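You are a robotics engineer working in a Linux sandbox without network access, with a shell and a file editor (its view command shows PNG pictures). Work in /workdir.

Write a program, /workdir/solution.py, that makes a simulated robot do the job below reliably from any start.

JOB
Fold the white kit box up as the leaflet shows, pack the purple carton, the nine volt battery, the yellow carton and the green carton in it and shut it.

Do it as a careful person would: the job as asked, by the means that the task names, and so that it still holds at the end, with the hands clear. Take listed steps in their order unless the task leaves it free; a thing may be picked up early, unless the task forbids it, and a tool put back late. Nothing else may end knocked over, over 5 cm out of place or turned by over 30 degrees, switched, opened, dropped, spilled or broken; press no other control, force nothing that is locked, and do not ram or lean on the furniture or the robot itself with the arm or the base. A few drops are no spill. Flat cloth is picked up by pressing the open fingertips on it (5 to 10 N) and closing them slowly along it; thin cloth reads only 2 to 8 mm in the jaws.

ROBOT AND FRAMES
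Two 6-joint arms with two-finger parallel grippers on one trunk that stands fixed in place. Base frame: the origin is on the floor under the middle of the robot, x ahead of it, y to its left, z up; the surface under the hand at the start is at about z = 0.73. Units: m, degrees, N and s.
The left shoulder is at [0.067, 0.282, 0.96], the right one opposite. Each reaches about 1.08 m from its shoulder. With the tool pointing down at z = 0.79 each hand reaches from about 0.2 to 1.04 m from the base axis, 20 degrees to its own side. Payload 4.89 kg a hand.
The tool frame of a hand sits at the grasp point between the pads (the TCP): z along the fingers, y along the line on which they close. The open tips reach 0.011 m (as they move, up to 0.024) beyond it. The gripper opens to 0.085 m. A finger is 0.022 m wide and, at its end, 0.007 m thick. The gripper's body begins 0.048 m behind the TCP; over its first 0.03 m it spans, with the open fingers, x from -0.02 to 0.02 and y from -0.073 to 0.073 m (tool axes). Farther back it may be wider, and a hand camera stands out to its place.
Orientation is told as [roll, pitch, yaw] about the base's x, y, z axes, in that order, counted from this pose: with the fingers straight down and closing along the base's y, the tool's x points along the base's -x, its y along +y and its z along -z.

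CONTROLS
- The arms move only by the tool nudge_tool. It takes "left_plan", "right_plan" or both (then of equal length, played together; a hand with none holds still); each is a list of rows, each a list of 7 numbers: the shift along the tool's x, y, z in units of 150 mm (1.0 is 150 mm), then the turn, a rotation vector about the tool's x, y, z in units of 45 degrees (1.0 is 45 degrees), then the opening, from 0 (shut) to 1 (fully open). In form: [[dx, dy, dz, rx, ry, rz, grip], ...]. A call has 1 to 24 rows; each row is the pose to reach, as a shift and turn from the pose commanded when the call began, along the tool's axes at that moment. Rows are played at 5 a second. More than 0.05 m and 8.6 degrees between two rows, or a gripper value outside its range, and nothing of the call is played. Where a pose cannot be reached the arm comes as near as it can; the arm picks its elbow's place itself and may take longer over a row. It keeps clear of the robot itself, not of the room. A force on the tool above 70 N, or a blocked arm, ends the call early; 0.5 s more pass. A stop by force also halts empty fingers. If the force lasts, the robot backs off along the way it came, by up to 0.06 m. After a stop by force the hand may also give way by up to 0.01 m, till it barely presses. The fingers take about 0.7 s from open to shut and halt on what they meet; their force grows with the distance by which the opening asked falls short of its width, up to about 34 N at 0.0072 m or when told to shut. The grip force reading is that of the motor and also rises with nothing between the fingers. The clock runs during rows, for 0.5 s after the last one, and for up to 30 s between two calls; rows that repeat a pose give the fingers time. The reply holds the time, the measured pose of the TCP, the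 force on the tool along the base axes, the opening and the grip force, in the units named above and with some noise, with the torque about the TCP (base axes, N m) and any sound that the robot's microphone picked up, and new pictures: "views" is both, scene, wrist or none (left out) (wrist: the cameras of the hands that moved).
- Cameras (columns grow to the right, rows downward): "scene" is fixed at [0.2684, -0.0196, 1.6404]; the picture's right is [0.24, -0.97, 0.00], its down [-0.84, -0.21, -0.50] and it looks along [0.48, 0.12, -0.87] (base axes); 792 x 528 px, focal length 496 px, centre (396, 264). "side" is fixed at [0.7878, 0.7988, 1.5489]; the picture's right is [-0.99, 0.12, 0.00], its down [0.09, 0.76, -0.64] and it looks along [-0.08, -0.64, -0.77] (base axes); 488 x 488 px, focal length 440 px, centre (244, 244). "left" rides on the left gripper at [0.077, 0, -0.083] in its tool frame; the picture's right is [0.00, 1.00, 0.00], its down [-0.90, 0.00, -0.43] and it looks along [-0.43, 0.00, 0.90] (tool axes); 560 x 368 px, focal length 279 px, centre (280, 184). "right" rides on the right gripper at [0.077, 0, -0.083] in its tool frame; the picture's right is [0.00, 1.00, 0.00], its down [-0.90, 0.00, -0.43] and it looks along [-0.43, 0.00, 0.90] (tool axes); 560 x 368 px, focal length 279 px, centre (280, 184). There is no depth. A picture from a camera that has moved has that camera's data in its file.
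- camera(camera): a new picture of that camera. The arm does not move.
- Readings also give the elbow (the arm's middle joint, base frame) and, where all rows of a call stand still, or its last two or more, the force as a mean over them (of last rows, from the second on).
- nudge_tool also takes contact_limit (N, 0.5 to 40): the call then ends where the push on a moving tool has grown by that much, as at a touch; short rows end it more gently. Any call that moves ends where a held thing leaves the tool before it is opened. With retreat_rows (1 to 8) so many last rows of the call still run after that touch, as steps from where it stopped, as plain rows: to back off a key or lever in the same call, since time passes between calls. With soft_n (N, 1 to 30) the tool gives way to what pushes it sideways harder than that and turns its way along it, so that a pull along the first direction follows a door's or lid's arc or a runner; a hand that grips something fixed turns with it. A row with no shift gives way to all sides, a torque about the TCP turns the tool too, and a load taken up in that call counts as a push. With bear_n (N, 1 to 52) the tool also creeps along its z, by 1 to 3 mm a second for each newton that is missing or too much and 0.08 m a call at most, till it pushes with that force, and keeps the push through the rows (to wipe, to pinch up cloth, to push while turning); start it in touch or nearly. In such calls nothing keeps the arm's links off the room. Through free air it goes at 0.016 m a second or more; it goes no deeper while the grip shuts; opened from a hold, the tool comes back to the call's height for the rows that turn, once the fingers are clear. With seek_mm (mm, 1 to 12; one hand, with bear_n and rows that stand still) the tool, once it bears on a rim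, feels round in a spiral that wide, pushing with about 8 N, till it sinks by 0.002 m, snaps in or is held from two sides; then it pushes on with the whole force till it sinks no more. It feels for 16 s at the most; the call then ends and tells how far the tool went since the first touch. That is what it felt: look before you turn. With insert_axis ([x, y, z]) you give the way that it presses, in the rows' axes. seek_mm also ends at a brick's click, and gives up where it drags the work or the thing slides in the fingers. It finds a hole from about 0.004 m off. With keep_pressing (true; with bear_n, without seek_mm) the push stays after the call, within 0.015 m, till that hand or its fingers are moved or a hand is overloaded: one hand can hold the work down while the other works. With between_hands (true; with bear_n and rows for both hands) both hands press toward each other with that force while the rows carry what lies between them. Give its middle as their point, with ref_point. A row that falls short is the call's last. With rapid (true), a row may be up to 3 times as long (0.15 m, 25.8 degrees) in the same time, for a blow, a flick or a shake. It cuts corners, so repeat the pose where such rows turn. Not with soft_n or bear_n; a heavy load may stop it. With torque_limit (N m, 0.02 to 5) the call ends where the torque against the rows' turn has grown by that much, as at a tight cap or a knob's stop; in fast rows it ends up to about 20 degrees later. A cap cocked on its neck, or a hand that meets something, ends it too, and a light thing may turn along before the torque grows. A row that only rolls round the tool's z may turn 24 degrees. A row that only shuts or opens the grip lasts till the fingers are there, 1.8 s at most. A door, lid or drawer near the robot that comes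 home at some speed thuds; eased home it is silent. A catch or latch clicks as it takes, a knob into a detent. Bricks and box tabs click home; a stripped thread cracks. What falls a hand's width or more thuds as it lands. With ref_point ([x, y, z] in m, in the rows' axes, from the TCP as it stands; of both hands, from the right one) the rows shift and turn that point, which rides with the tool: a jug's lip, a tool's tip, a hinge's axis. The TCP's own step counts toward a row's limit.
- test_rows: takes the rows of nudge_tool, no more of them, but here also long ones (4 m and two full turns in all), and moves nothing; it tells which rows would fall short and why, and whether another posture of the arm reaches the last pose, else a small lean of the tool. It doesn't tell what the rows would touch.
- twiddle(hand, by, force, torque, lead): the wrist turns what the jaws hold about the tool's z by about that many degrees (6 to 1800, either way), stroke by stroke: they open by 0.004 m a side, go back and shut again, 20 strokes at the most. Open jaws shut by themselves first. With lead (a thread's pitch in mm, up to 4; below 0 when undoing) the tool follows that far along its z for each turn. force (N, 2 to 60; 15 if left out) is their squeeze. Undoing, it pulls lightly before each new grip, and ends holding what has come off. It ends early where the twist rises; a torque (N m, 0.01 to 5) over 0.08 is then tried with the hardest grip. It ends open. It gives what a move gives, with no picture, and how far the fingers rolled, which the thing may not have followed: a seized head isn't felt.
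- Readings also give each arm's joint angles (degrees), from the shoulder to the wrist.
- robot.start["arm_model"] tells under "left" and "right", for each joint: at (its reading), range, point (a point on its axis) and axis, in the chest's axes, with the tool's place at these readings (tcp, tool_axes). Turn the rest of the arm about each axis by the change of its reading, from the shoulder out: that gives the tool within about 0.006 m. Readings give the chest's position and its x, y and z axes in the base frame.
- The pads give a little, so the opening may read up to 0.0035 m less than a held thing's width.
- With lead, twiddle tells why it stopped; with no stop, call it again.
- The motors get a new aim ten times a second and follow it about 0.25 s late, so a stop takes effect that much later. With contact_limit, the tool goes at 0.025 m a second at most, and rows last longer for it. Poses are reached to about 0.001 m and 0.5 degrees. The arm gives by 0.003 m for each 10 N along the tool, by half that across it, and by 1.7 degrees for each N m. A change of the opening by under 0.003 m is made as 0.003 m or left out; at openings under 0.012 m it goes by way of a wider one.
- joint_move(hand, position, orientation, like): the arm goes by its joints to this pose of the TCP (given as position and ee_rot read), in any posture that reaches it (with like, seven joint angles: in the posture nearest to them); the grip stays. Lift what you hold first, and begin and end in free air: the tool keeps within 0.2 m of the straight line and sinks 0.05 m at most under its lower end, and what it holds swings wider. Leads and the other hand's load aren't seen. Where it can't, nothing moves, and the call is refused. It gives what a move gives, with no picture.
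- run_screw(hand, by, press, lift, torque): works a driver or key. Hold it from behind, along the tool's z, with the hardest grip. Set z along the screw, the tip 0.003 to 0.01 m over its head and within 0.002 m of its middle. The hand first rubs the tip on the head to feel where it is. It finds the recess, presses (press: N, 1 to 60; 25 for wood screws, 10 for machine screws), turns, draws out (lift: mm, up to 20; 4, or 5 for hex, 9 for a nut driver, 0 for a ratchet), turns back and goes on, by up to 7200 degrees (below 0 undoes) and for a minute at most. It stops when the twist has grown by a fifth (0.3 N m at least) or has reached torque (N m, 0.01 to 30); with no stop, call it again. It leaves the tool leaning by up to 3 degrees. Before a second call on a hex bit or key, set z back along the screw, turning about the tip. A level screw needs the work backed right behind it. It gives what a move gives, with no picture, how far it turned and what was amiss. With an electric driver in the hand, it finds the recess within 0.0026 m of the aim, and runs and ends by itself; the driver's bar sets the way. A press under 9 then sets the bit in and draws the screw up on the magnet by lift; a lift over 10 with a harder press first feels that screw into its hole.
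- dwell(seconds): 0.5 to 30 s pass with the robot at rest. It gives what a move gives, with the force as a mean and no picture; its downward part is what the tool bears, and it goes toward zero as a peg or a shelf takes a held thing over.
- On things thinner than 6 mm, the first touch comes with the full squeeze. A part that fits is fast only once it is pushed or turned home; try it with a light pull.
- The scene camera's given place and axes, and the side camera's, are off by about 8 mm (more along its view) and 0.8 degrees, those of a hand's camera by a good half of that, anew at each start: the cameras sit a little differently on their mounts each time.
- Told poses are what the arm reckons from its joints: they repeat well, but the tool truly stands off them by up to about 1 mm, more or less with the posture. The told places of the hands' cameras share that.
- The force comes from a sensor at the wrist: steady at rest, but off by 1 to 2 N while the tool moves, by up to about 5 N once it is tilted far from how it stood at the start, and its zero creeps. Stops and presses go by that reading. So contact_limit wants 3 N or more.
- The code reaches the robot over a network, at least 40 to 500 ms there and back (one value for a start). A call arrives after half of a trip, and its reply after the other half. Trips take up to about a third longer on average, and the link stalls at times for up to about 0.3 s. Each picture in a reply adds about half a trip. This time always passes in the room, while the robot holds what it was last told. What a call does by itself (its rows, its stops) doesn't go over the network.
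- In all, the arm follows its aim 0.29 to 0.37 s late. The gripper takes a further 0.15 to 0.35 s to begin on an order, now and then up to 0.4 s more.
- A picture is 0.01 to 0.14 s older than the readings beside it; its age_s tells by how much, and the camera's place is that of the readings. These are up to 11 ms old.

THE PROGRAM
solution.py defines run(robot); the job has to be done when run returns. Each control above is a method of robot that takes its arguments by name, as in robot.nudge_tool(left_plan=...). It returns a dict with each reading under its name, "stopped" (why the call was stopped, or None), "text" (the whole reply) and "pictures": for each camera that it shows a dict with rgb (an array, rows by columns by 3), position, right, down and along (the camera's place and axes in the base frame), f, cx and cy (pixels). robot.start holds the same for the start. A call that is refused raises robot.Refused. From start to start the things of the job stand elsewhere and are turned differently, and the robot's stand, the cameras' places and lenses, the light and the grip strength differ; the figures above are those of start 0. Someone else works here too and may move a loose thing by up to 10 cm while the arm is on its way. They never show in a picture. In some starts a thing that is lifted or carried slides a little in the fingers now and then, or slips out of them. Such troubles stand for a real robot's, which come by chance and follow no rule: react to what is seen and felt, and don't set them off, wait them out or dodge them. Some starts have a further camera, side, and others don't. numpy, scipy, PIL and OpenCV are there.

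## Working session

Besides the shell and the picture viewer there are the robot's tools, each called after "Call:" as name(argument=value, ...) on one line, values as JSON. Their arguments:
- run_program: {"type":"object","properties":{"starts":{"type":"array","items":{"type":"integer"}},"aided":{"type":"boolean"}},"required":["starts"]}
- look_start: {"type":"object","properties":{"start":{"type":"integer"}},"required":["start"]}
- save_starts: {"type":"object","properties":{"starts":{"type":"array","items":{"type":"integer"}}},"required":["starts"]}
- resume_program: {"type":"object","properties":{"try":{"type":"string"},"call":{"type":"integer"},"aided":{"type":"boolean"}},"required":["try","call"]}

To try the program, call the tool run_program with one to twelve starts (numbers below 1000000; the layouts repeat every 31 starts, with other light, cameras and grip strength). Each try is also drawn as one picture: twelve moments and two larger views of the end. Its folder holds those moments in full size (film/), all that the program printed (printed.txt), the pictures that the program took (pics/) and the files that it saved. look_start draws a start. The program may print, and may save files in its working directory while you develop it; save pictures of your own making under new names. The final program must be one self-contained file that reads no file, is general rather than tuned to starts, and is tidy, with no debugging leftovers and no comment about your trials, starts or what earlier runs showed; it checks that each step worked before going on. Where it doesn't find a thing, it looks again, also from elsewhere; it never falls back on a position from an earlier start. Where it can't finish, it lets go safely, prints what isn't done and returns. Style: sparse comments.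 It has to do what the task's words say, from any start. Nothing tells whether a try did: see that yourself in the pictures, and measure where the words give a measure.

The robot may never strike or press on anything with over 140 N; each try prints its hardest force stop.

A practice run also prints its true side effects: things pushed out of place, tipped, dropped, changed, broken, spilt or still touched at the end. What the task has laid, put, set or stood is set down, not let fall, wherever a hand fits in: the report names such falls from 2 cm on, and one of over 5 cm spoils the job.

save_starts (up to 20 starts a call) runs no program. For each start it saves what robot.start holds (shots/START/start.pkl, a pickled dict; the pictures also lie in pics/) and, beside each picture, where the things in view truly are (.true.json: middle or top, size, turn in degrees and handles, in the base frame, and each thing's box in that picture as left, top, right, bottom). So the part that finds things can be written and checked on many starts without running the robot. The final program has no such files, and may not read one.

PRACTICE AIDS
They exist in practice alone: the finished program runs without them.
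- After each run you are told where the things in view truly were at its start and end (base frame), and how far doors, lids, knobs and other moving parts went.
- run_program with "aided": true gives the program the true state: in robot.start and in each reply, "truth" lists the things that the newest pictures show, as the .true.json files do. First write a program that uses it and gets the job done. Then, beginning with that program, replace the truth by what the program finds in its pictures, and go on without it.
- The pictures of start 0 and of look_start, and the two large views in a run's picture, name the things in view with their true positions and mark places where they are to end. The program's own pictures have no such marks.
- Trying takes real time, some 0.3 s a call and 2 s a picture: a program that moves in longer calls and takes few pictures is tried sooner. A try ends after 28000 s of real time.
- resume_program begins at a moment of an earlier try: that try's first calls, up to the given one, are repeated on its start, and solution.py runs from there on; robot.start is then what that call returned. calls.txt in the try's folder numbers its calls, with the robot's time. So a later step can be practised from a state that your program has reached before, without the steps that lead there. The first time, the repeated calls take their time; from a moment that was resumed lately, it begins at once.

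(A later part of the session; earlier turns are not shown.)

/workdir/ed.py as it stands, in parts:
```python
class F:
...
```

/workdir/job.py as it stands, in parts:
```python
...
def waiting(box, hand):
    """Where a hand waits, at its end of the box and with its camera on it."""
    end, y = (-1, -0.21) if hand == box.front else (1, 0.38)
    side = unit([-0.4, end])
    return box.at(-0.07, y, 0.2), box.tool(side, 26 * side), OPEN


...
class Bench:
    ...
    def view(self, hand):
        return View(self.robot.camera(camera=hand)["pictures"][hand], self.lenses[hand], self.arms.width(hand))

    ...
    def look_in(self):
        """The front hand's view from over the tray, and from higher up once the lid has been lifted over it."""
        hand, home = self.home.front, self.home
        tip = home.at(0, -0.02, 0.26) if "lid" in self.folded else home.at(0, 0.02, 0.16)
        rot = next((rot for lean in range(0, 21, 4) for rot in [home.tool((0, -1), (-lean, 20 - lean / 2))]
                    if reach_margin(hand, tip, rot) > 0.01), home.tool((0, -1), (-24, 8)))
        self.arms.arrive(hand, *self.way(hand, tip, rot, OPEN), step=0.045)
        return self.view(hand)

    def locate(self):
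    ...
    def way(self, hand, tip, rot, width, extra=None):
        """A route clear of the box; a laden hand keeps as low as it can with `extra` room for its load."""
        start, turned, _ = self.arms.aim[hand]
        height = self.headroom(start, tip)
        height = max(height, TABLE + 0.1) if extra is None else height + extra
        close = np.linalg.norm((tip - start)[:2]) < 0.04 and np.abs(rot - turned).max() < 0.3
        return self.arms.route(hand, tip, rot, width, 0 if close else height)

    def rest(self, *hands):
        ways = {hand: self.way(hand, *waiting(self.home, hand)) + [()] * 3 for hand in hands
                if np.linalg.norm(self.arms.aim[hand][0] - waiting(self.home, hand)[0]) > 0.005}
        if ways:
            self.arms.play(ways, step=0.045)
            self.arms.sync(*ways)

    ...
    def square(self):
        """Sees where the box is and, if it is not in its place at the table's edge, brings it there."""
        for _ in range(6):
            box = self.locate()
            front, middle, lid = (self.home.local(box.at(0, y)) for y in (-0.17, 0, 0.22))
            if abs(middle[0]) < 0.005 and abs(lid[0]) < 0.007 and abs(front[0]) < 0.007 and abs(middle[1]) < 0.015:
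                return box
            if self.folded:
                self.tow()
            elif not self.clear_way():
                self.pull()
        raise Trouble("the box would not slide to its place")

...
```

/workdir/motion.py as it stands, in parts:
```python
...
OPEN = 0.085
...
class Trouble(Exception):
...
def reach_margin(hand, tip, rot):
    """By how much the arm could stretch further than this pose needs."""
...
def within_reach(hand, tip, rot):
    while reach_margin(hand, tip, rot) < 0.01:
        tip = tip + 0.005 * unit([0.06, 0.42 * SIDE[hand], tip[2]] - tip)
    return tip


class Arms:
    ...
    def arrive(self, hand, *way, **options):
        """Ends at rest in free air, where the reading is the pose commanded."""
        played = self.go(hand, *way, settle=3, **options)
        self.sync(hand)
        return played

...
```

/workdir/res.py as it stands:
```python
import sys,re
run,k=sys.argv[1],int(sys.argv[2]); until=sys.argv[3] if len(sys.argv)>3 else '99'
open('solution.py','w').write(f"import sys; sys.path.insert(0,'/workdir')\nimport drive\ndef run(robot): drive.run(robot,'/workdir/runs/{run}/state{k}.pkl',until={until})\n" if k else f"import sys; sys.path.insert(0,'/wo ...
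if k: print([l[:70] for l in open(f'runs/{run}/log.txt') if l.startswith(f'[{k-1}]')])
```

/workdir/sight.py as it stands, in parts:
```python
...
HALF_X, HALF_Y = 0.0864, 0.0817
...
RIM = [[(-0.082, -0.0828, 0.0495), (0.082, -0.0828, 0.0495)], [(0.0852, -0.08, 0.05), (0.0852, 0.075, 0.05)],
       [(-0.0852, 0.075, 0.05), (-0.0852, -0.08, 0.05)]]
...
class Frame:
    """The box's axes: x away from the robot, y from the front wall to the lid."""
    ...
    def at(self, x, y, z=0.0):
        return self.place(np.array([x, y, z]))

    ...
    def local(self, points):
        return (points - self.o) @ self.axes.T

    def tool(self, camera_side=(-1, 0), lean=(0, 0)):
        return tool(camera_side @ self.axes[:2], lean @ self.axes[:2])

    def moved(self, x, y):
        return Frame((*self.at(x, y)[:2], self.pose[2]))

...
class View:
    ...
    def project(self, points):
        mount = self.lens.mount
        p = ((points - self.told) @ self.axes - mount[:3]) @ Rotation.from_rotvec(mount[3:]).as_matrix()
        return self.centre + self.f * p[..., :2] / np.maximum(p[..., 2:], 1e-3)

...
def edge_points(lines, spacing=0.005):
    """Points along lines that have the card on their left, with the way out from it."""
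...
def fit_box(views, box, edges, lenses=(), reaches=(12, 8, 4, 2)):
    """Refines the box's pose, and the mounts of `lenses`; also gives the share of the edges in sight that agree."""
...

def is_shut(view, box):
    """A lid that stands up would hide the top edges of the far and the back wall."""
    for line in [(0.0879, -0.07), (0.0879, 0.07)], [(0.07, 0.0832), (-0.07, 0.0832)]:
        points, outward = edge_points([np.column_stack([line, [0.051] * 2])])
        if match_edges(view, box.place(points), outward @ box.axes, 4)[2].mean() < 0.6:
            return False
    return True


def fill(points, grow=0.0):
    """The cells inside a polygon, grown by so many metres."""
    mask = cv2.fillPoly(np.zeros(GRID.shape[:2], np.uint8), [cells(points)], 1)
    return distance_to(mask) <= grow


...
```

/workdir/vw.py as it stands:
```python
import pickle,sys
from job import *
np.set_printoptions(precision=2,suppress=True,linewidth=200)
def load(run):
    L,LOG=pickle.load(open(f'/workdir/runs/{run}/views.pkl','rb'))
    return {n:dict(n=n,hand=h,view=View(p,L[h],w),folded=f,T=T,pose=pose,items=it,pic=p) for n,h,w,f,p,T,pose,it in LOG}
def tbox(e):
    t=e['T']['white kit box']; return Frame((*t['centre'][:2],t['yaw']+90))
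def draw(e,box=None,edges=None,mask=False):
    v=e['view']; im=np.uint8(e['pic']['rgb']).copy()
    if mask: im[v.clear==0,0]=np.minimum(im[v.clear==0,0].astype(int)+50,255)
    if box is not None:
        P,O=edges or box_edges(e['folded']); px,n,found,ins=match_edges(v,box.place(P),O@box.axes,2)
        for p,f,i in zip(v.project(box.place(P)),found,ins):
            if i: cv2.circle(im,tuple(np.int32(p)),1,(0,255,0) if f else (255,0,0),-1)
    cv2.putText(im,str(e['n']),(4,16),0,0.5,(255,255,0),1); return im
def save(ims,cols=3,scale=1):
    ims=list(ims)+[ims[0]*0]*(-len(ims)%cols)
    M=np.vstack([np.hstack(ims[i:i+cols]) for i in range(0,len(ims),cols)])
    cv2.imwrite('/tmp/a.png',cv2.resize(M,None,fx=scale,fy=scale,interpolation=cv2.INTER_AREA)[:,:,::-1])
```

```bash
cd /workdir; cat > t_shut.py <<'E'
from vw import *
ims=[]
for s in (21,43,20,50):
    D=load(f'054_start{s}'); ks=sorted(D)
    for n in ks[-2:]:
        e=D[n]; b=Frame(e['pose']); ims.append(draw(e,b))
save(ims,cols=2)
E
python t_shut.py
```

```text
(no output)
```

View /tmp/a.png

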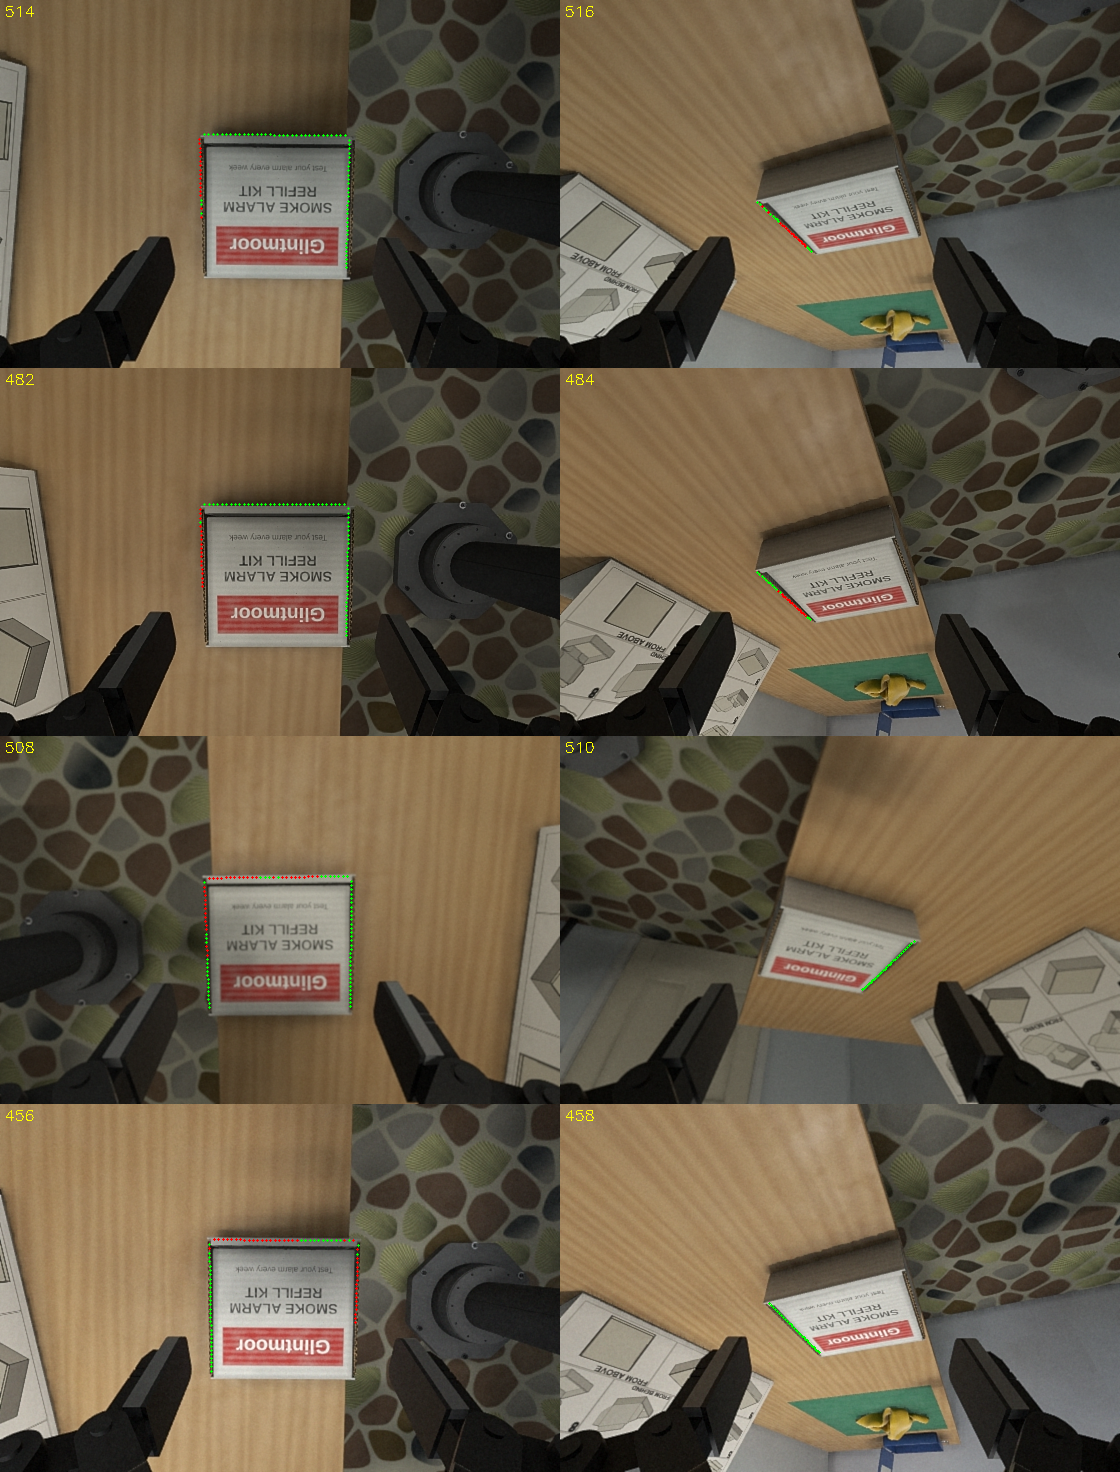

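```bash
cd /workdir; cat > t_shut.py <<'E'
from vw import *
def lid_edges(slope,x=0.0815,back=True):
    zf=0.0512-0.14*np.tan(np.radians(slope))
    L=[np.array(RIM[0]),np.array([(x,-0.062,zf),(x,0.075,0.0508)]),np.array([(-x,0.075,0.0508),(-x,-0.062,zf)])]
    if back: L.append(np.array([(0.08,0.0828,0.05),(-0.08,0.0828,0.05)]))
    return edge_points(L)
for s in (21,43,20,50,11,26,38):
    D=load(f'054_start{s}'); ks=sorted(D)
    E=[D[n] for n in ks[-2:]]; V=[e['view'] for e in E]; b0=Frame(E[0]['pose']); t=tbox(E[0])
    print(s,end=' ')
    for x in (0.0805,0.0815,0.0825):
        b,ag=fit_box(V,b0,lid_edges(4.5,x),reaches=(8,4,2)); print(f'x{x} {ag:.2f}',t.local(b.o)[:2]*1000,end=' | ')
    print([round(fit_box(V,b0,lid_edges(sl),reaches=(8,4,2))[1],2) for sl in (7,4.5,2,0,-3,-6,-10)],[round(fit_box(V[:1],b0,lid_edges(sl),reaches=(8,4,2))[1],2) for sl in (4.5,0,-6,-10)])
E
python t_shut.py
```

```text
21 x0.0805 0.60 [4.44 0.94] | x0.0815 0.59 [2.73 0.78] | x0.0825 0.60 [1.56 0.87] | [np.float64(0.51), np.float64(0.59), np.float64(0.67), np.float64(0.68), np.float64(0.59), np.float64(0.53), np.float64(0.5)] [np.float64(0.54), np.float64(0.71), np.float64(0.47), np.float64(0.41)]
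43 x0.0805 0.66 [3.84 0.46] | x0.0815 0.66 [2.63 0.44] | x0.0825 0.70 [1.37 0.45] | [np.float64(0.6), np.float64(0.66), np.float64(0.71), np.float64(0.68), np.float64(0.63), np.float64(0.62), np.float64(0.51)] [np.float64(0.07), np.float64(0.69), np.float64(0.54), np.float64(0.45)]
20 x0.0805 0.63 [3.48 1.05] | x0.0815 0.62 [2.43 1.09] | x0.0825 0.62 [1.1  1.04] | [np.float64(0.58), np.float64(0.62), np.float64(0.72), np.float64(0.77), np.float64(0.67), np.float64(0.55), np.float64(0.47)] [np.float64(0.0), np.float64(0.66), np.float64(0.51), np.float64(0.42)]
50 x0.0805 0.67 [3.35 0.92] | x0.0815 0.63 [2.21 0.95] | x0.0825 0.68 [0.83 0.99] | [np.float64(0.63), np.float64(0.63), np.float64(0.75), np.float64(0.82), np.float64(0.72), np.float64(0.64), np.float64(0.54)] [np.float64(0.07), np.float64(0.86), np.float64(0.59), np.float64(0.55)]
11 x0.0805 0.61 [3.44 0.21] | x0.0815 0.60 [2.15 0.16] | x0.0825 0.61 [0.87 0.19] | [np.float64(0.55), np.float64(0.6), np.float64(0.63), np.float64(0.63), np.float64(0.56), np.float64(0.5), np.float64(0.46)] [np.float64(0.42), np.float64(0.61), np.float64(0.47), np.float64(0.4)]
26 x0.0805 0.61 [2.92 1.58] | x0.0815 0.59 [1.93 1.64] | x0.0825 0.56 [0.44 1.68] | [np.float64(0.53), np.float64(0.59), np.float64(0.52), np.float64(0.63), np.float64(0.6), np.float64(0.48), np.float64(0.46)] [np.float64(0.4), np.float64(0.55), np.float64(0.36), np.float64(0.32)]
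38 x0.0805 0.67 [3.55 0.77] | x0.0815 0.68 [2.42 0.72] | x0.0825 0.75 [1.05 0.69] | [np.float64(0.6), np.float64(0.68), np.float64(0.7), np.float64(0.79), np.float64(0.69), np.float64(0.58), np.float64(0.52)] [np.float64(0.07), np.float64(0.81), np.float64(0.66), np.float64(0.57)]
```

```bash
cd /workdir; cat > /tmp/t.py <<'E'
import sys; sys.path.insert(0,'/workdir')
from vw import *
ims=[]
for s in (21,50):
    D=load(f'054_start{s}'); ks=sorted(D)
    for n in ks[-2:]:
        e=D[n]; b=tbox(e); v=e['view']; c=v.project(b.at(0,0,0.05)).astype(int)
        x0,y0=max(c[0]-100,0),max(c[1]-85,0)
        im=cv2.resize(np.uint8(e['pic']['rgb'])[y0:y0+170,x0:x0+200],None,fx=3,fy=3,interpolation=cv2.INTER_CUBIC)
        for p in [(sx*0.082,-0.0675,0.042) for sx in(1,-1)]+[(sx*0.082,0.08,0.052) for sx in(1,-1)]+[(sx*0.088,sy*0.083,0.05) for sx in(1,-1) for sy in (1,-1)]:
            q=(v.project(b.at(*p))-[x0,y0]+0.5)*3-0.5; cv2.circle(im,tuple(np.int32(q)),2,(0,255,0),-1)
        ims.append(im)
save(ims,cols=2)
E
python /tmp/t.py
```

```text
(no output)
```

View /tmp/a.png

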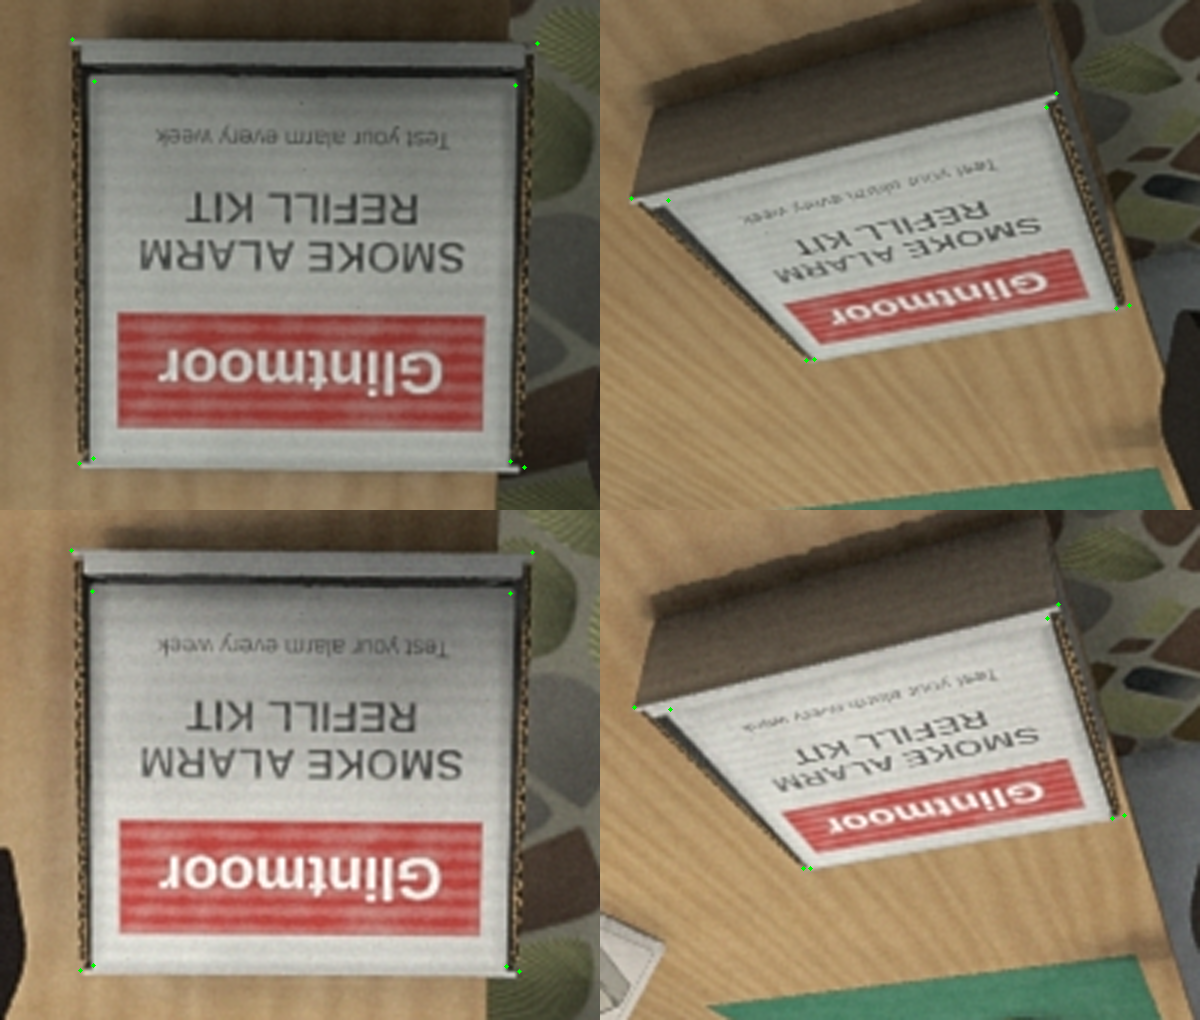

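```bash
cd /workdir; cat > t_shut.py <<'E'
from vw import *
def lid_edges(slope,x=0.0838):
    t=np.radians(slope)
    side=np.array([(x,HALF_Y-d*np.cos(t),0.051+d*np.sin(t)) for d in (0.14,0.005)])
    return edge_points([np.array(RIM[0]),side,side[::-1]*[-1,1,1],np.array(RIM[0])*[-1,-1,1]])
for s in (21,43,20,50,11,26,38):
    D=load(f'054_start{s}'); ks=sorted(D)
    E=[D[n] for n in ks[-2:]]; V=[e['view'] for e in E]; b0=tbox(E[0]).moved(0.003,-0.003); t=tbox(E[0])
    print(s,end=' ')
    for x in (0.083,0.0838,0.0845):
        b,ag=fit_box(V,b0,lid_edges(-3,x),reaches=(8,4,2)); print(f'x{x} {ag:.2f}',t.local(b.o)[:2]*1000,end=' | ')
    print(np.array([fit_box(V,b0,lid_edges(sl),reaches=(8,4,2))[1] for sl in (-6,-4,-2,0,3,6,10,15,25)]))
E
python t_shut.py
```

```text
21 x0.083 0.80 [1.06 1.51] | x0.0838 0.78 [1.07 1.45] | x0.0845 0.60 [0.91 1.29] | [0.68 0.79 0.64 0.54 0.56 0.54 0.5  0.33 0.15]
43 x0.083 0.81 [0.67 1.07] | x0.0838 0.77 [0.76 1.05] | x0.0845 0.60 [0.59 0.89] | [0.68 0.78 0.63 0.56 0.54 0.59 0.28 0.39 0.14]
20 x0.083 0.80 [0.3  1.51] | x0.0838 0.78 [0.03 1.5 ] | x0.0845 0.65 [-0.57  1.51] | [0.66 0.78 0.62 0.56 0.55 0.52 0.46 0.27 0.17]
50 x0.083 0.81 [0.29 1.41] | x0.0838 0.85 [0.07 1.28] | x0.0845 0.77 [-0.61  1.18] | [0.68 0.77 0.71 0.69 0.63 0.6  0.48 0.25 0.24]
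11 x0.083 0.78 [0.08 0.83] | x0.0838 0.80 [0.14 0.99] | x0.0845 0.60 [0.05 0.84] | [0.65 0.79 0.71 0.51 0.46 0.48 0.45 0.26 0.11]
26 x0.083 0.81 [-0.54  2.29] | x0.0838 0.81 [-0.72  2.34] | x0.0845 0.66 [-1.26  2.36] | [0.62 0.81 0.7  0.55 0.52 0.49 0.39 0.23 0.11]
38 x0.083 0.81 [0.35 1.16] | x0.0838 0.78 [-0.    1.15] | x0.0845 0.66 [-0.65  1.18] | [0.71 0.79 0.65 0.61 0.6  0.55 0.45 0.32 0.22]
```

```bash
cd /workdir; cat ed.py; python - <<'E'
from ed import F
f=F('sight.py')
s=open('sight.py').read()
a=s.index('def is_shut'); b=s.index('def fill(')
s=s[:a]+'''def is_shut(views, box):
    """Whether the outline in these views is rather that of a lid that lies down than of one that stands ajar."""

    def agreement(slope):
        side = np.array([(0.0833, HALF_Y - d * np.cos(slope), 0.051 + d * np.sin(slope)) for d in (0.14, 0.005)])
        front = np.array(RIM[0])
        return fit_box(views, box, edge_points([front, side, front * [-1, -1, 1], side[::-1] * [-1, 1, 1]]))[1]

    return max(map(agreement, np.radians([-4, -1]))) > max(0.5, *map(agreement, np.radians([4, 9, 15, 25])))


'''+s[b:]
open('sight.py','w').write(s)
s=open('job.py').read()
s=s.replace('''        box = self.locate()
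        if not is_shut(self.view(front), box):
            raise Trouble("the lid did not stay down")
''','''        self.rest(back)
        above = self.look_in()
        self.rest(front)
        if not is_shut([above, self.view(front)], box):
            raise Trouble("the lid did not stay down")
''')
s=s.replace('''    return box.at(-0.07, y, 0.2), box.tool(side, 26 * side), OPEN
''','''    rot = box.tool(side, 26 * side)
    return within_reach(hand, box.at(-0.07, y, 0.2), rot), rot, OPEN
''')
s=s.replace('''        rot = next((rot for lean in range(0, 21, 4) for rot in [home.tool((0, -1), (-lean, 20 - lean / 2))]
                    if reach_margin(hand, tip, rot) > 0.01), home.tool((0, -1), (-24, 8)))
        self.arms.arrive(hand, *self.way(hand, tip, rot, OPEN), step=0.045)
''','''        rot = home.tool((0, -1), (-2, 19))
        self.arms.arrive(hand, *self.way(hand, within_reach(hand, tip, rot), rot, OPEN), step=0.045)
''')
open('job.py','w').write(s)
E
cat > /tmp/t.py <<'E'
import sys; sys.path.insert(0,'/workdir')
from vw import *
for s in (21,43,20,50,11,26,38):
    D=load(f'054_start{s}'); ks=sorted(D)
    E=[D[n] for n in ks[-2:]]; V=[e['view'] for e in E]
    print(s,[is_shut(V,tbox(E[0]).moved(*d)) for d in ((0,0),(0.003,-0.004),(-0.005,0.006),(0.008,0.008))])
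E
python /tmp/t.py; sed -n '/^\[1\]/q;p' runs/054_start0/log.txt | tail -3 | cut -c1-150; python res.py x 0
```

```text
class F:
    def __init__(s,p): s.p=p; s.s=open(p).read()
    def sub(s,a,b,n=1):
        assert a in s.s,a
        s.s=s.s.replace(a,b,n); open(s.p,'w').write(s.s)
    def cut(s,a,b,new):
        i=s.s.index(a); k=s.s.index(b,i); s.s=s.s[:i]+new+s.s[k:]; open(s.p,'w').write(s.s)
21 [np.True_, np.True_, np.True_, np.True_]
43 [np.True_, np.True_, np.True_, np.True_]
20 [np.True_, np.True_, np.True_, np.True_]
50 [np.True_, np.True_, np.True_, np.True_]
11 [np.True_, np.True_, np.True_, np.True_]
26 [np.True_, np.True_, np.True_, np.True_]
38 [np.True_, np.True_, np.True_, np.True_]
    21 nudge t37.8 l F[ 0.7 -1.  -0.6] w85 r F[ 0.3  0.5 -1.4] w85
    23 nudge t41.9 l F[ 0.9 -0.6 -0.4] w85 r F[ 0.9 -0.3 -0.4] w85
    
```

View /workdir/start0/pics/000_scene.png

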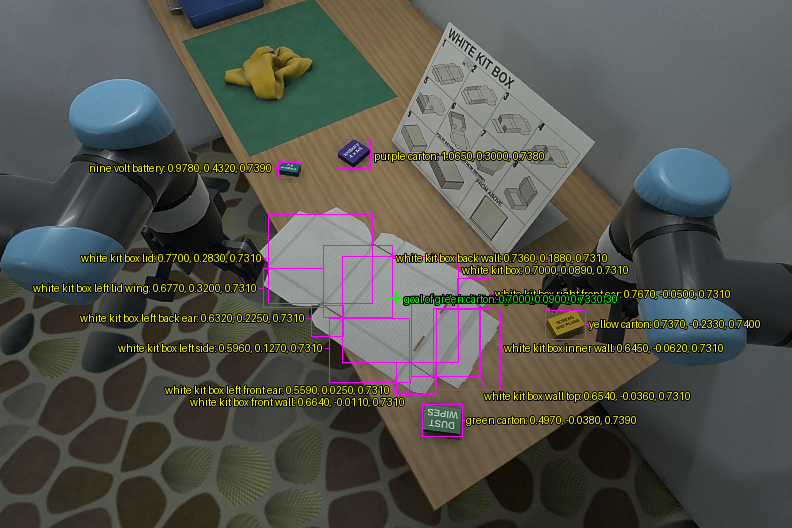

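Call:
run_program(starts=[0,32,64,97,129,161,194,226,258,292], aided=true)

```text
start 0: the program ran to its end; ended at 140 s after 379 calls; force stops 0; side effects: none; picture: runs/055_start0/film.png
truly, at the start (base frame, m): white kit box middle [0.7, 0.089, 0.731], turned -20.0 degrees; purple carton middle [1.065, 0.3, 0.738], turned -26.0 degrees; white kit box inside top [0.7, 0.09, 0.733], turned -20.0 degrees; nine volt battery middle [0.978, 0.432, 0.739], turned 94.0 degrees; yellow carton middle [0.737, -0.233, 0.74], turned -55.0 degrees; green carton middle [0.497, -0.038, 0.739], turned 97.0 degrees; white kit box inner wall middle [0.645, -0.062, 0.731], turned to -0.0 degrees (shut 90.0, open 0.0); white kit box wall top middle [0.654, -0.036, 0.731], turned to -0.0 degrees (shut 90.0, open 0.0); white kit box front wall middle [0.664, -0.011, 0.731], turned to -0.0 degrees (shut 90.0, open 0.0); white kit box right front ear middle [0.767, -0.05, 0.731], turned to -0.0 degrees (shut 90.0, open 0.0); white kit box left back ear middle [0.632, 0.225, 0.731], turned to 0.0 degrees (shut 90.0, open 0.0); white kit box left lid wing middle [0.677, 0.32, 0.731], turned to 0.0 degrees (shut 90.0, open 0.0); white kit box left front ear middle [0.559, 0.025, 0.731], turned to -0.0 degrees (shut 90.0, open 0.0); white kit box left side middle [0.596, 0.127, 0.731], turned to 0.0 degrees (shut 90.0, open 0.0); white kit box back wall middle [0.736, 0.188, 0.731], turned to -0.0 degrees (shut 90.0, open 0.0); white kit box lid middle [0.77, 0.283, 0.731], turned to -0.0 degrees (shut 90.0, open 0.0)
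truly, at the end (base frame, m): white kit box middle [0.7, 0.089, 0.731], turned -20.0 degrees; purple carton middle [1.065, 0.3, 0.738], turned -26.0 degrees; white kit box inside top [0.7, 0.09, 0.733], turned -20.0 degrees; nine volt battery middle [0.978, 0.432, 0.739], turned 94.0 degrees; yellow carton middle [0.737, -0.233, 0.74], turned -55.0 degrees; green carton middle [0.497, -0.038, 0.739], turned 97.0 degrees; white kit box left lid wing middle [0.677, 0.32, 0.731], turned to 0.0 degrees (shut 90.0, open 0.0); white kit box lid flap middle [0.803, 0.373, 0.731], turned to 0.0 degrees (shut 90.0, open 0.0); white kit box lid middle [0.77, 0.283, 0.731], turned to -0.0 degrees (shut 90.0, open 0.0); white kit box left back ear middle [0.632, 0.225, 0.731], turned to 0.0 degrees (shut 90.0, open 0.0); white kit box back wall middle [0.736, 0.188, 0.731], turned to -0.0 degrees (shut 90.0, open 0.0); white kit box right lid wing middle [0.866, 0.251, 0.731], turned to 0.0 degrees (shut 90.0, open 0.0); white kit box left side middle [0.596, 0.127, 0.731], turned to 0.0 degrees (shut 90.0, open 0.0); white kit box right back ear middle [0.839, 0.15, 0.731], turned to 0.0 degrees (shut 90.0, open 0.0)
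truly, parts that move: white kit box inner wall turns from 90 (shut) to 0 (open) degrees: -0 at the start, -0 to -0 on the way, -0 at the end; white kit box wall top turns from 90 (shut) to 0 (open) degrees: -0 at the start, -0 to -0 on the way, -0 at the end; white kit box front wall turns from 90 (shut) to 0 (open) degrees: -0 at the start, -0 to -0 on the way, -0 at the end; white kit box right front ear turns from 90 (shut) to 0 (open) degrees: -0 at the start, -0 to -0 on the way, -0 at the end; white kit box left back ear turns from 90 (shut) to 0 (open) degrees: 0 at the start, 0 to 0 on the way, 0 at the end; white kit box left lid wing turns from 90 (shut) to 0 (open) degrees: 0 at the start, 0 to 0 on the way, 0 at the end; white kit box left front ear turns from 90 (shut) to 0 (open) degrees: -0 at the start, -0 to -0 on the way, -0 at the end; white kit box left side turns from 90 (shut) to 0 (open) degrees: 0 at the start, 0 to 0 on the way, 0 at the end
ended at step 1 False

start 32: the program ran to its end; ended at 1140 s after 472 calls; force stops 0; side effects: none; picture: runs/055_start32/film.png
truly, at the start (base frame, m): white kit box middle [0.807, -0.085, 0.731], turned -6.0 degrees; purple carton middle [0.703, 0.222, 0.738], turned -73.0 degrees; white kit box inside top [0.807, -0.083, 0.733], turned -6.0 degrees; nine volt battery middle [0.807, 0.389, 0.739], turned -176.0 degrees; yellow carton middle [0.809, -0.352, 0.74], turned 62.0 degrees; green carton middle [0.981, -0.355, 0.739], turned 15.0 degrees; white kit box left front ear middle [0.686, -0.18, 0.731], turned to -0.0 degrees (shut 90.0, open 0.0); white kit box left lid wing middle [0.729, 0.134, 0.731], turned to 0.0 degrees (shut 90.0, open 0.0); white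 kit box left side middle [0.697, -0.073, 0.731], turned to 0.0 degrees (shut 90.0, open 0.0); white kit box left back ear middle [0.708, 0.031, 0.731], turned to 0.0 degrees (shut 90.0, open 0.0); white kit box inner wall middle [0.79, -0.244, 0.731], turned to 0.0 degrees (shut 90.0, open 0.0); white kit box wall top middle [0.793, -0.217, 0.731], turned to -0.0 degrees (shut 90.0, open 0.0); white kit box front wall middle [0.796, -0.19, 0.731], turned to -0.0 degrees (shut 90.0, open 0.0); white kit box lid middle [0.829, 0.12, 0.731], turned to 0.0 degrees (shut 90.0, open 0.0)
truly, at the end (base frame, m): white kit box middle [0.728, -0.061, 0.731], turned 0.0 degrees; purple carton middle [0.69, -0.035, 0.741], turned 0.0 degrees; white kit box inside top [0.728, -0.059, 0.733], turned 0.0 degrees; nine volt battery middle [0.685, -0.095, 0.742], turned -180.0 degrees; yellow carton middle [0.763, -0.092, 0.743], turned 0.0 degrees; green carton middle [0.762, -0.034, 0.742], turned 0.0 degrees; white kit box wall top middle [0.728, -0.14, 0.779], turned to 93.0 degrees (shut 90.0, open 0.0); white kit box left front ear middle [0.671, -0.139, 0.756], turned to 89.6 degrees (shut 90.0, open 0.0); white kit box front wall middle [0.728, -0.143, 0.756], turned to 89.4 degrees (shut 90.0, open 0.0); white kit box inner wall middle [0.728, -0.136, 0.756], turned to 86.2 degrees (shut 90.0, open 0.0); white kit box lid flap middle [0.728, -0.131, 0.753], turned to 85.4 degrees (shut 90.0, open 0.0); white kit box right front ear middle [0.785, -0.14, 0.756], turned to 89.6 degrees (shut 90.0, open 0.0); white kit box left side middle [0.641, -0.061, 0.756], turned to 89.8 degrees (shut 90.0, open 0.0); white kit box lid middle [0.728, -0.055, 0.776], turned to 94.4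 degrees (shut 90.0, open 0.0); white kit box left lid wing middle [0.648, -0.057, 0.758], turned to 95.3 degrees (shut 90.0, open 0.0); white kit box right lid wing middle [0.807, -0.057, 0.758], turned to 100.2 degrees (shut 90.0, open 0.0)
truly, parts that move: white kit box left front ear turns from 90 (shut) to 0 (open) degrees: -0 at the start, -71.6 to 151.2 on the way, 89.6 at the end; white kit box left lid wing turns from 90 (shut) to 0 (open) degrees: 0 at the start, 0 to 160.1 on the way, 95.3 at the end; white kit box left side turns from 90 (shut) to 0 (open) degrees: 0 at the start, 0 to 158.6 on the way, 89.8 at the end; white kit box left back ear turns from 90 (shut) to 0 (open) degrees: 0 at the start, -71.6 to 163 on the way, 94.1 at the end; white kit box inner wall turns from 90 (shut) to 0 (open) degrees: 0 at the start, 0 to 126 on the way, 86.2 at the end; white kit box wall top turns from 90 (shut) to 0 (open) degrees: -0 at the start, -0 to 95.2 on the way, 93 at the end; white kit box front wall turns from 90 (shut) to 0 (open) degrees: -0 at the start, -1.2 to 90.6 on the way, 89.4 at the end; white kit box lid turns from 90 (shut) to 0 (open) degrees: 0 at the start, -0.2 to 94.4 on the way, 94.4 at the end
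ended at step 20 True

start 64: the program ran to its end; ended at 1269 s after 519 calls; force stops 0; side effects: purple carton was let fall 3 cm into its place; picture: runs/055_start64/film.png
truly, at the start (base frame, m): white kit box middle [0.821, -0.085, 0.731], turned 33.0 degrees; purple carton middle [0.74, 0.268, 0.738], turned -138.0 degrees; white kit box inside top [0.82, -0.083, 0.733], turned 33.0 degrees; nine volt battery middle [0.871, 0.352, 0.739], turned -73.0 degrees; yellow carton middle [1.057, -0.31, 0.74], turned 31.0 degrees; green carton middle [0.715, -0.322, 0.739], turned 124.0 degrees; white kit box lid flap middle [0.655, 0.168, 0.731], turned to 0.0 degrees (shut 90.0, open 0.0); white kit box left side middle [0.728, -0.145, 0.731], turned to 0.0 degrees (shut 90.0, open 0.0); white kit box left back ear middle [0.671, -0.057, 0.731], turned to 0.0 degrees (shut 90.0, open 0.0); white kit box right lid wing middle [0.79, 0.146, 0.731], turned to 0.0 degrees (shut 90.0, open 0.0); white kit box left front ear middle [0.787, -0.235, 0.731], turned to -0.0 degrees (shut 90.0, open 0.0); white kit box lid middle [0.708, 0.088, 0.731], turned to -0.0 degrees (shut 90.0, open 0.0); white kit box left lid wing middle [0.622, 0.035, 0.731], turned to 0.0 degrees (shut 90.0, open 0.0); white kit box back wall middle [0.763, 0.004, 0.731], turned to -0.0 degrees (shut 90.0, open 0.0); white kit box right back ear middle [0.855, 0.064, 0.731], turned to 0.0 degrees (shut 90.0, open 0.0); white kit box front wall middle [0.879, -0.173, 0.731], turned to -0.0 degrees (shut 90.0, open 0.0)
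truly, at the end (base frame, m): white kit box middle [0.729, -0.062, 0.731], turned 0.0 degrees; purple carton middle [0.696, -0.027, 0.741], turned -180.0 degrees; white kit box inside top [0.729, -0.061, 0.733], turned 0.0 degrees; nine volt battery middle [0.694, -0.097, 0.742], turned 1.0 degrees; yellow carton middle [0.766, -0.093, 0.743], turned 0.0 degrees; green carton middle [0.766, -0.035, 0.742], turned -180.0 degrees; white kit box wall top middle [0.729, -0.141, 0.779], turned to 92.4 degrees (shut 90.0, open 0.0); white kit box left front ear middle [0.673, -0.141, 0.755], turned to 89.6 degrees (shut 90.0, open 0.0); white kit box front wall middle [0.729, -0.144, 0.756], turned to 89.4 degrees (shut 90.0, open 0.0); white kit box inner wall middle [0.729, -0.137, 0.756], turned to 86.8 degrees (shut 90.0, open 0.0); white kit box lid flap middle [0.729, -0.133, 0.753], turned to 85.2 degrees (shut 90.0, open 0.0); white kit box right front ear middle [0.787, -0.14, 0.756], turned to 89.6 degrees (shut 90.0, open 0.0); white kit box left side middle [0.643, -0.063, 0.756], turned to 91.6 degrees (shut 90.0, open 0.0); white kit box lid middle [0.729, -0.055, 0.776], turned to 94.5 degrees (shut 90.0, open 0.0); white kit box left lid wing middle [0.649, -0.058, 0.758], turned to 95.7 degrees (shut 90.0, open 0.0); white kit box right side middle [0.815, -0.062, 0.756], turned to 89.8 degrees (shut 90.0, open 0.0)
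truly, parts that move: white kit box lid flap turns from 90 (shut) to 0 (open) degrees: 0 at the start, 0 to 102.9 on the way, 85.2 at the end; white kit box left side turns from 90 (shut) to 0 (open) degrees: 0 at the start, 0 to 157.8 on the way, 91.6 at the end; white kit box left back ear turns from 90 (shut) to 0 (open) degrees: 0 at the start, -68.9 to 165.2 on the way, 94.2 at the end; white kit box right lid wing turns from 90 (shut) to 0 (open) degrees: 0 at the start, 0 to 168.3 on the way, 100.1 at the end; white kit box left front ear turns from 90 (shut) to 0 (open) degrees: -0 at the start, -68.9 to 152.2 on the way, 89.6 at the end; white kit box lid turns from 90 (shut) to 0 (open) degrees: -0 at the start, -0.6 to 94.5 on the way, 94.5 at the end; white kit box left lid wing turns from 90 (shut) to 0 (open) degrees: 0 at the start, -0.2 to 160.8 on the way, 95.7 at the end; white kit box back wall turns from 90 (shut) to 0 (open) degrees: -0 at the start, -1.8 to 91.1 on the way, 87.9 at the end
ended at step 20 True

start 97: the program ran to its end; ended at 1297 s after 472 calls; force stops 0; side effects: none; picture: runs/055_start97/film.png
truly, at the start (base frame, m): white kit box middle [0.8, -0.065, 0.731], turned -8.0 degrees; purple carton middle [1.051, 0.299, 0.738], turned -176.0 degrees; white kit box inside top [0.8, -0.064, 0.733], turned -8.0 degrees; nine volt battery middle [0.739, 0.451, 0.739], turned -1.0 degrees; yellow carton middle [0.859, -0.324, 0.74], turned 61.0 degrees; green carton middle [0.993, -0.3, 0.739], turned -169.0 degrees; white kit box left lid wing middle [0.73, 0.156, 0.731], turned to 0.0 degrees (shut 90.0, open 0.0); white kit box left front ear middle [0.676, -0.156, 0.731], turned to -0.0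 degrees (shut 90.0, open 0.0); white kit box left back ear middle [0.705, 0.054, 0.731], turned to 0.0 degrees (shut 90.0, open 0.0); white kit box lid flap middle [0.842, 0.234, 0.731], turned to 0.0 degrees (shut 90.0, open 0.0); white kit box lid middle [0.829, 0.139, 0.731], turned to 0.0 degrees (shut 90.0, open 0.0); white kit box inner wall middle [0.778, -0.224, 0.731], turned to 0.0 degrees (shut 90.0, open 0.0); white kit box wall top middle [0.782, -0.197, 0.731], turned to -0.0 degrees (shut 90.0, open 0.0); white kit box front wall middle [0.786, -0.17, 0.731], turned to -0.0 degrees (shut 90.0, open 0.0); white kit box back wall middle [0.815, 0.039, 0.731], turned to -0.0 degrees (shut 90.0, open 0.0); white kit box left side middle [0.691, -0.05, 0.731], turned to 0.0 degrees (shut 90.0, open 0.0)
truly, at the end (base frame, m): white kit box middle [0.729, -0.063, 0.731], turned 0.0 degrees; purple carton middle [0.69, -0.038, 0.741], turned -179.0 degrees; white kit box inside top [0.729, -0.061, 0.733], turned 0.0 degrees; nine volt battery middle [0.693, -0.098, 0.742], turned 0.0 degrees; yellow carton middle [0.765, -0.094, 0.743], turned 0.0 degrees; green carton middle [0.765, -0.036, 0.742], turned 178.0 degrees; white kit box wall top middle [0.729, -0.142, 0.779], turned to 92.9 degrees (shut 90.0, open 0.0); white kit box left front ear middle [0.672, -0.142, 0.755], turned to 89.6 degrees (shut 90.0, open 0.0); white kit box front wall middle [0.729, -0.145, 0.756], turned to 89.4 degrees (shut 90.0, open 0.0); white kit box inner wall middle [0.729, -0.138, 0.756], turned to 86.3 degrees (shut 90.0, open 0.0); white kit box lid flap middle [0.729, -0.133, 0.753], turned to 85.0 degrees (shut 90.0, open 0.0); white kit box right front ear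 middle [0.786, -0.141, 0.756], turned to 89.6 degrees (shut 90.0, open 0.0); white kit box left side middle [0.642, -0.063, 0.756], turned to 90.3 degrees (shut 90.0, open 0.0); white kit box lid middle [0.729, -0.056, 0.776], turned to 94.7 degrees (shut 90.0, open 0.0); white kit box left lid wing middle [0.649, -0.059, 0.758], turned to 95.8 degrees (shut 90.0, open 0.0); white kit box right lid wing middle [0.808, -0.058, 0.758], turned to 99.5 degrees (shut 90.0, open 0.0)
truly, parts that move: white kit box left lid wing turns from 90 (shut) to 0 (open) degrees: 0 at the start, 0 to 160.7 on the way, 95.8 at the end; white kit box left front ear turns from 90 (shut) to 0 (open) degrees: -0 at the start, -68.5 to 152.2 on the way, 89.6 at the end; white kit box left back ear turns from 90 (shut) to 0 (open) degrees: 0 at the start, -68.4 to 164.3 on the way, 92.2 at the end; white kit box lid flap turns from 90 (shut) to 0 (open) degrees: 0 at the start, 0 to 103.4 on the way, 85 at the end; white kit box lid turns from 90 (shut) to 0 (open) degrees: 0 at the start, -0.5 to 94.7 on the way, 94.7 at the end; white kit box inner wall turns from 90 (shut) to 0 (open) degrees: 0 at the start, 0 to 130.6 on the way, 86.3 at the end; white kit box wall top turns from 90 (shut) to 0 (open) degrees: -0 at the start, -0 to 95.2 on the way, 92.9 at the end; white kit box front wall turns from 90 (shut) to 0 (open) degrees: -0 at the start, -1.2 to 90.6 on the way, 89.4 at the end
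ended at step 20 True

start 129: the program ran to its end; ended at 1195 s after 484 calls; force stops 0; side effects: none; picture: runs/055_start129/film.png
truly, at the start (base frame, m): white kit box middle [0.77, -0.026, 0.731], turned 7.0 degrees; purple carton middle [0.708, 0.347, 0.738], turned 65.0 degrees; white kit box inside top [0.769, -0.025, 0.733], turned 7.0 degrees; nine volt battery middle [0.862, 0.291, 0.739], turned 1.0 degrees; yellow carton middle [0.689, -0.303, 0.74], turned 10.0 degrees; green carton middle [0.857, -0.271, 0.739], turned 46.0 degrees; white kit box left lid wing middle [0.643, 0.169, 0.731], turned to 0.0 degrees (shut 90.0, open 0.0); white kit box lid middle [0.743, 0.178, 0.731], turned to 0.0 degrees (shut 90.0, open 0.0); white kit box lid flap middle [0.731, 0.273, 0.731], turned to 0.0 degrees (shut 90.0, open 0.0); white kit box left back ear middle [0.647, 0.064, 0.731], turned to 0.0 degrees (shut 90.0, open 0.0); white kit box left front ear middle [0.674, -0.147, 0.731], turned to -0.0 degrees (shut 90.0, open 0.0); white kit box back wall middle [0.756, 0.079, 0.731], turned to -0.0 degrees (shut 90.0, open 0.0); white kit box left side middle [0.66, -0.04, 0.731], turned to 0.0 degrees (shut 90.0, open 0.0); white kit box right lid wing middle [0.843, 0.194, 0.731], turned to 0.0 degrees (shut 90.0, open 0.0); white kit box right back ear middle [0.866, 0.092, 0.731], turned to 0.0 degrees (shut 90.0, open 0.0); white kit box front wall middle [0.783, -0.131, 0.731], turned to -0.0 degrees (shut 90.0, open 0.0)
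truly, at the end (base frame, m): white kit box middle [0.729, -0.063, 0.731], turned 0.0 degrees; purple carton middle [0.687, -0.039, 0.741], turned -180.0 degrees; white kit box inside top [0.729, -0.062, 0.733], turned 0.0 degrees; nine volt battery middle [0.692, -0.097, 0.742], turned 0.0 degrees; yellow carton middle [0.762, -0.094, 0.743], turned 0.0 degrees; green carton middle [0.763, -0.036, 0.742], turned 0.0 degrees; white kit box wall top middle [0.728, -0.142, 0.779], turned to 92.8 degrees (shut 90.0, open 0.0); white kit box front wall middle [0.728, -0.145, 0.756], turned to 89.4 degrees (shut 90.0, open 0.0); white kit box inner wall middle [0.728, -0.138, 0.756], turned to 86.3 degrees (shut 90.0, open 0.0); white kit box lid flap middle [0.728, -0.134, 0.753], turned to 85.3 degrees (shut 90.0, open 0.0); white kit box right front ear middle [0.786, -0.142, 0.756], turned to 89.6 degrees (shut 90.0, open 0.0); white kit box left side middle [0.642, -0.063, 0.756], turned to 89.7 degrees (shut 90.0, open 0.0); white kit box lid middle [0.729, -0.057, 0.776], turned to 94.5 degrees (shut 90.0, open 0.0); white kit box left lid wing middle [0.648, -0.059, 0.758], turned to 95.5 degrees (shut 90.0, open 0.0); white kit box right lid wing middle [0.808, -0.059, 0.758], turned to 99.4 degrees (shut 90.0, open 0.0); white kit box right side middle [0.815, -0.064, 0.756], turned to 89.8 degrees (shut 90.0, open 0.0)
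truly, parts that move: white kit box left lid wing turns from 90 (shut) to 0 (open) degrees: 0 at the start, 0 to 160.5 on the way, 95.5 at the end; white kit box lid turns from 90 (shut) to 0 (open) degrees: 0 at the start, -0.3 to 94.5 on the way, 94.5 at the end; white kit box lid flap turns from 90 (shut) to 0 (open) degrees: 0 at the start, 0 to 105.2 on the way, 85.3 at the end; white kit box left back ear turns from 90 (shut) to 0 (open) degrees: 0 at the start, -69.5 to 162.8 on the way, 93.3 at the end; white kit box left front ear turns from 90 (shut) to 0 (open) degrees: -0 at the start, -69.5 to 150.4 on the way, 89.6 at the end; white kit box back wall turns from 90 (shut) to 0 (open) degrees: -0 at the start, -1.9 to 91.3 on the way, 88 at the end; white kit box left side turns from 90 (shut) to 0 (open) degrees: 0 at the start, 0 to 158 on the way, 89.7 at the end; white kit box right lid wing turns from 90 (shut) to 0 (open) degrees: 0 at the start, 0 to 167 on the way, 99.4 at the end
ended at step 20 True

start 161: the program ran to its end; ended at 1201 s after 446 calls; force stops 0; side effects: none; picture: runs/055_start161/film.png
truly, at the start (base frame, m): white kit box middle [0.744, 0.046, 0.731], turned -32.0 degrees; purple carton middle [0.667, 0.446, 0.738], turned -179.0 degrees; white kit box inside top [0.745, 0.047, 0.733], turned -32.0 degrees; nine volt battery middle [0.865, 0.412, 0.739], turned -88.0 degrees; yellow carton middle [0.774, -0.219, 0.74], turned 102.0 degrees; green carton middle [0.912, -0.198, 0.739], turned 8.0 degrees; white kit box left lid wing middle [0.771, 0.277, 0.731], turned to 0.0 degrees (shut 90.0, open 0.0); white kit box inner wall middle [0.659, -0.09, 0.731], turned to 0.0 degrees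 (shut 90.0, open 0.0); white kit box right front ear middle [0.781, -0.104, 0.731], turned to -0.0 degrees (shut 90.0, open 0.0); white kit box wall top middle [0.673, -0.067, 0.731], turned to -0.0 degrees (shut 90.0, open 0.0); white kit box left back ear middle [0.707, 0.194, 0.731], turned to 0.0 degrees (shut 90.0, open 0.0); white kit box front wall middle [0.688, -0.044, 0.731], turned to -0.0 degrees (shut 90.0, open 0.0); white kit box lid middle [0.854, 0.221, 0.731], turned to 0.0 degrees (shut 90.0, open 0.0); white kit box lid flap middle [0.905, 0.302, 0.731], turned to 0.0 degrees (shut 90.0, open 0.0); white kit box left front ear middle [0.593, 0.014, 0.731], turned to -0.0 degrees (shut 90.0, open 0.0); white kit box right side middle [0.838, -0.013, 0.731], turned to 0.0 degrees (shut 90.0, open 0.0)
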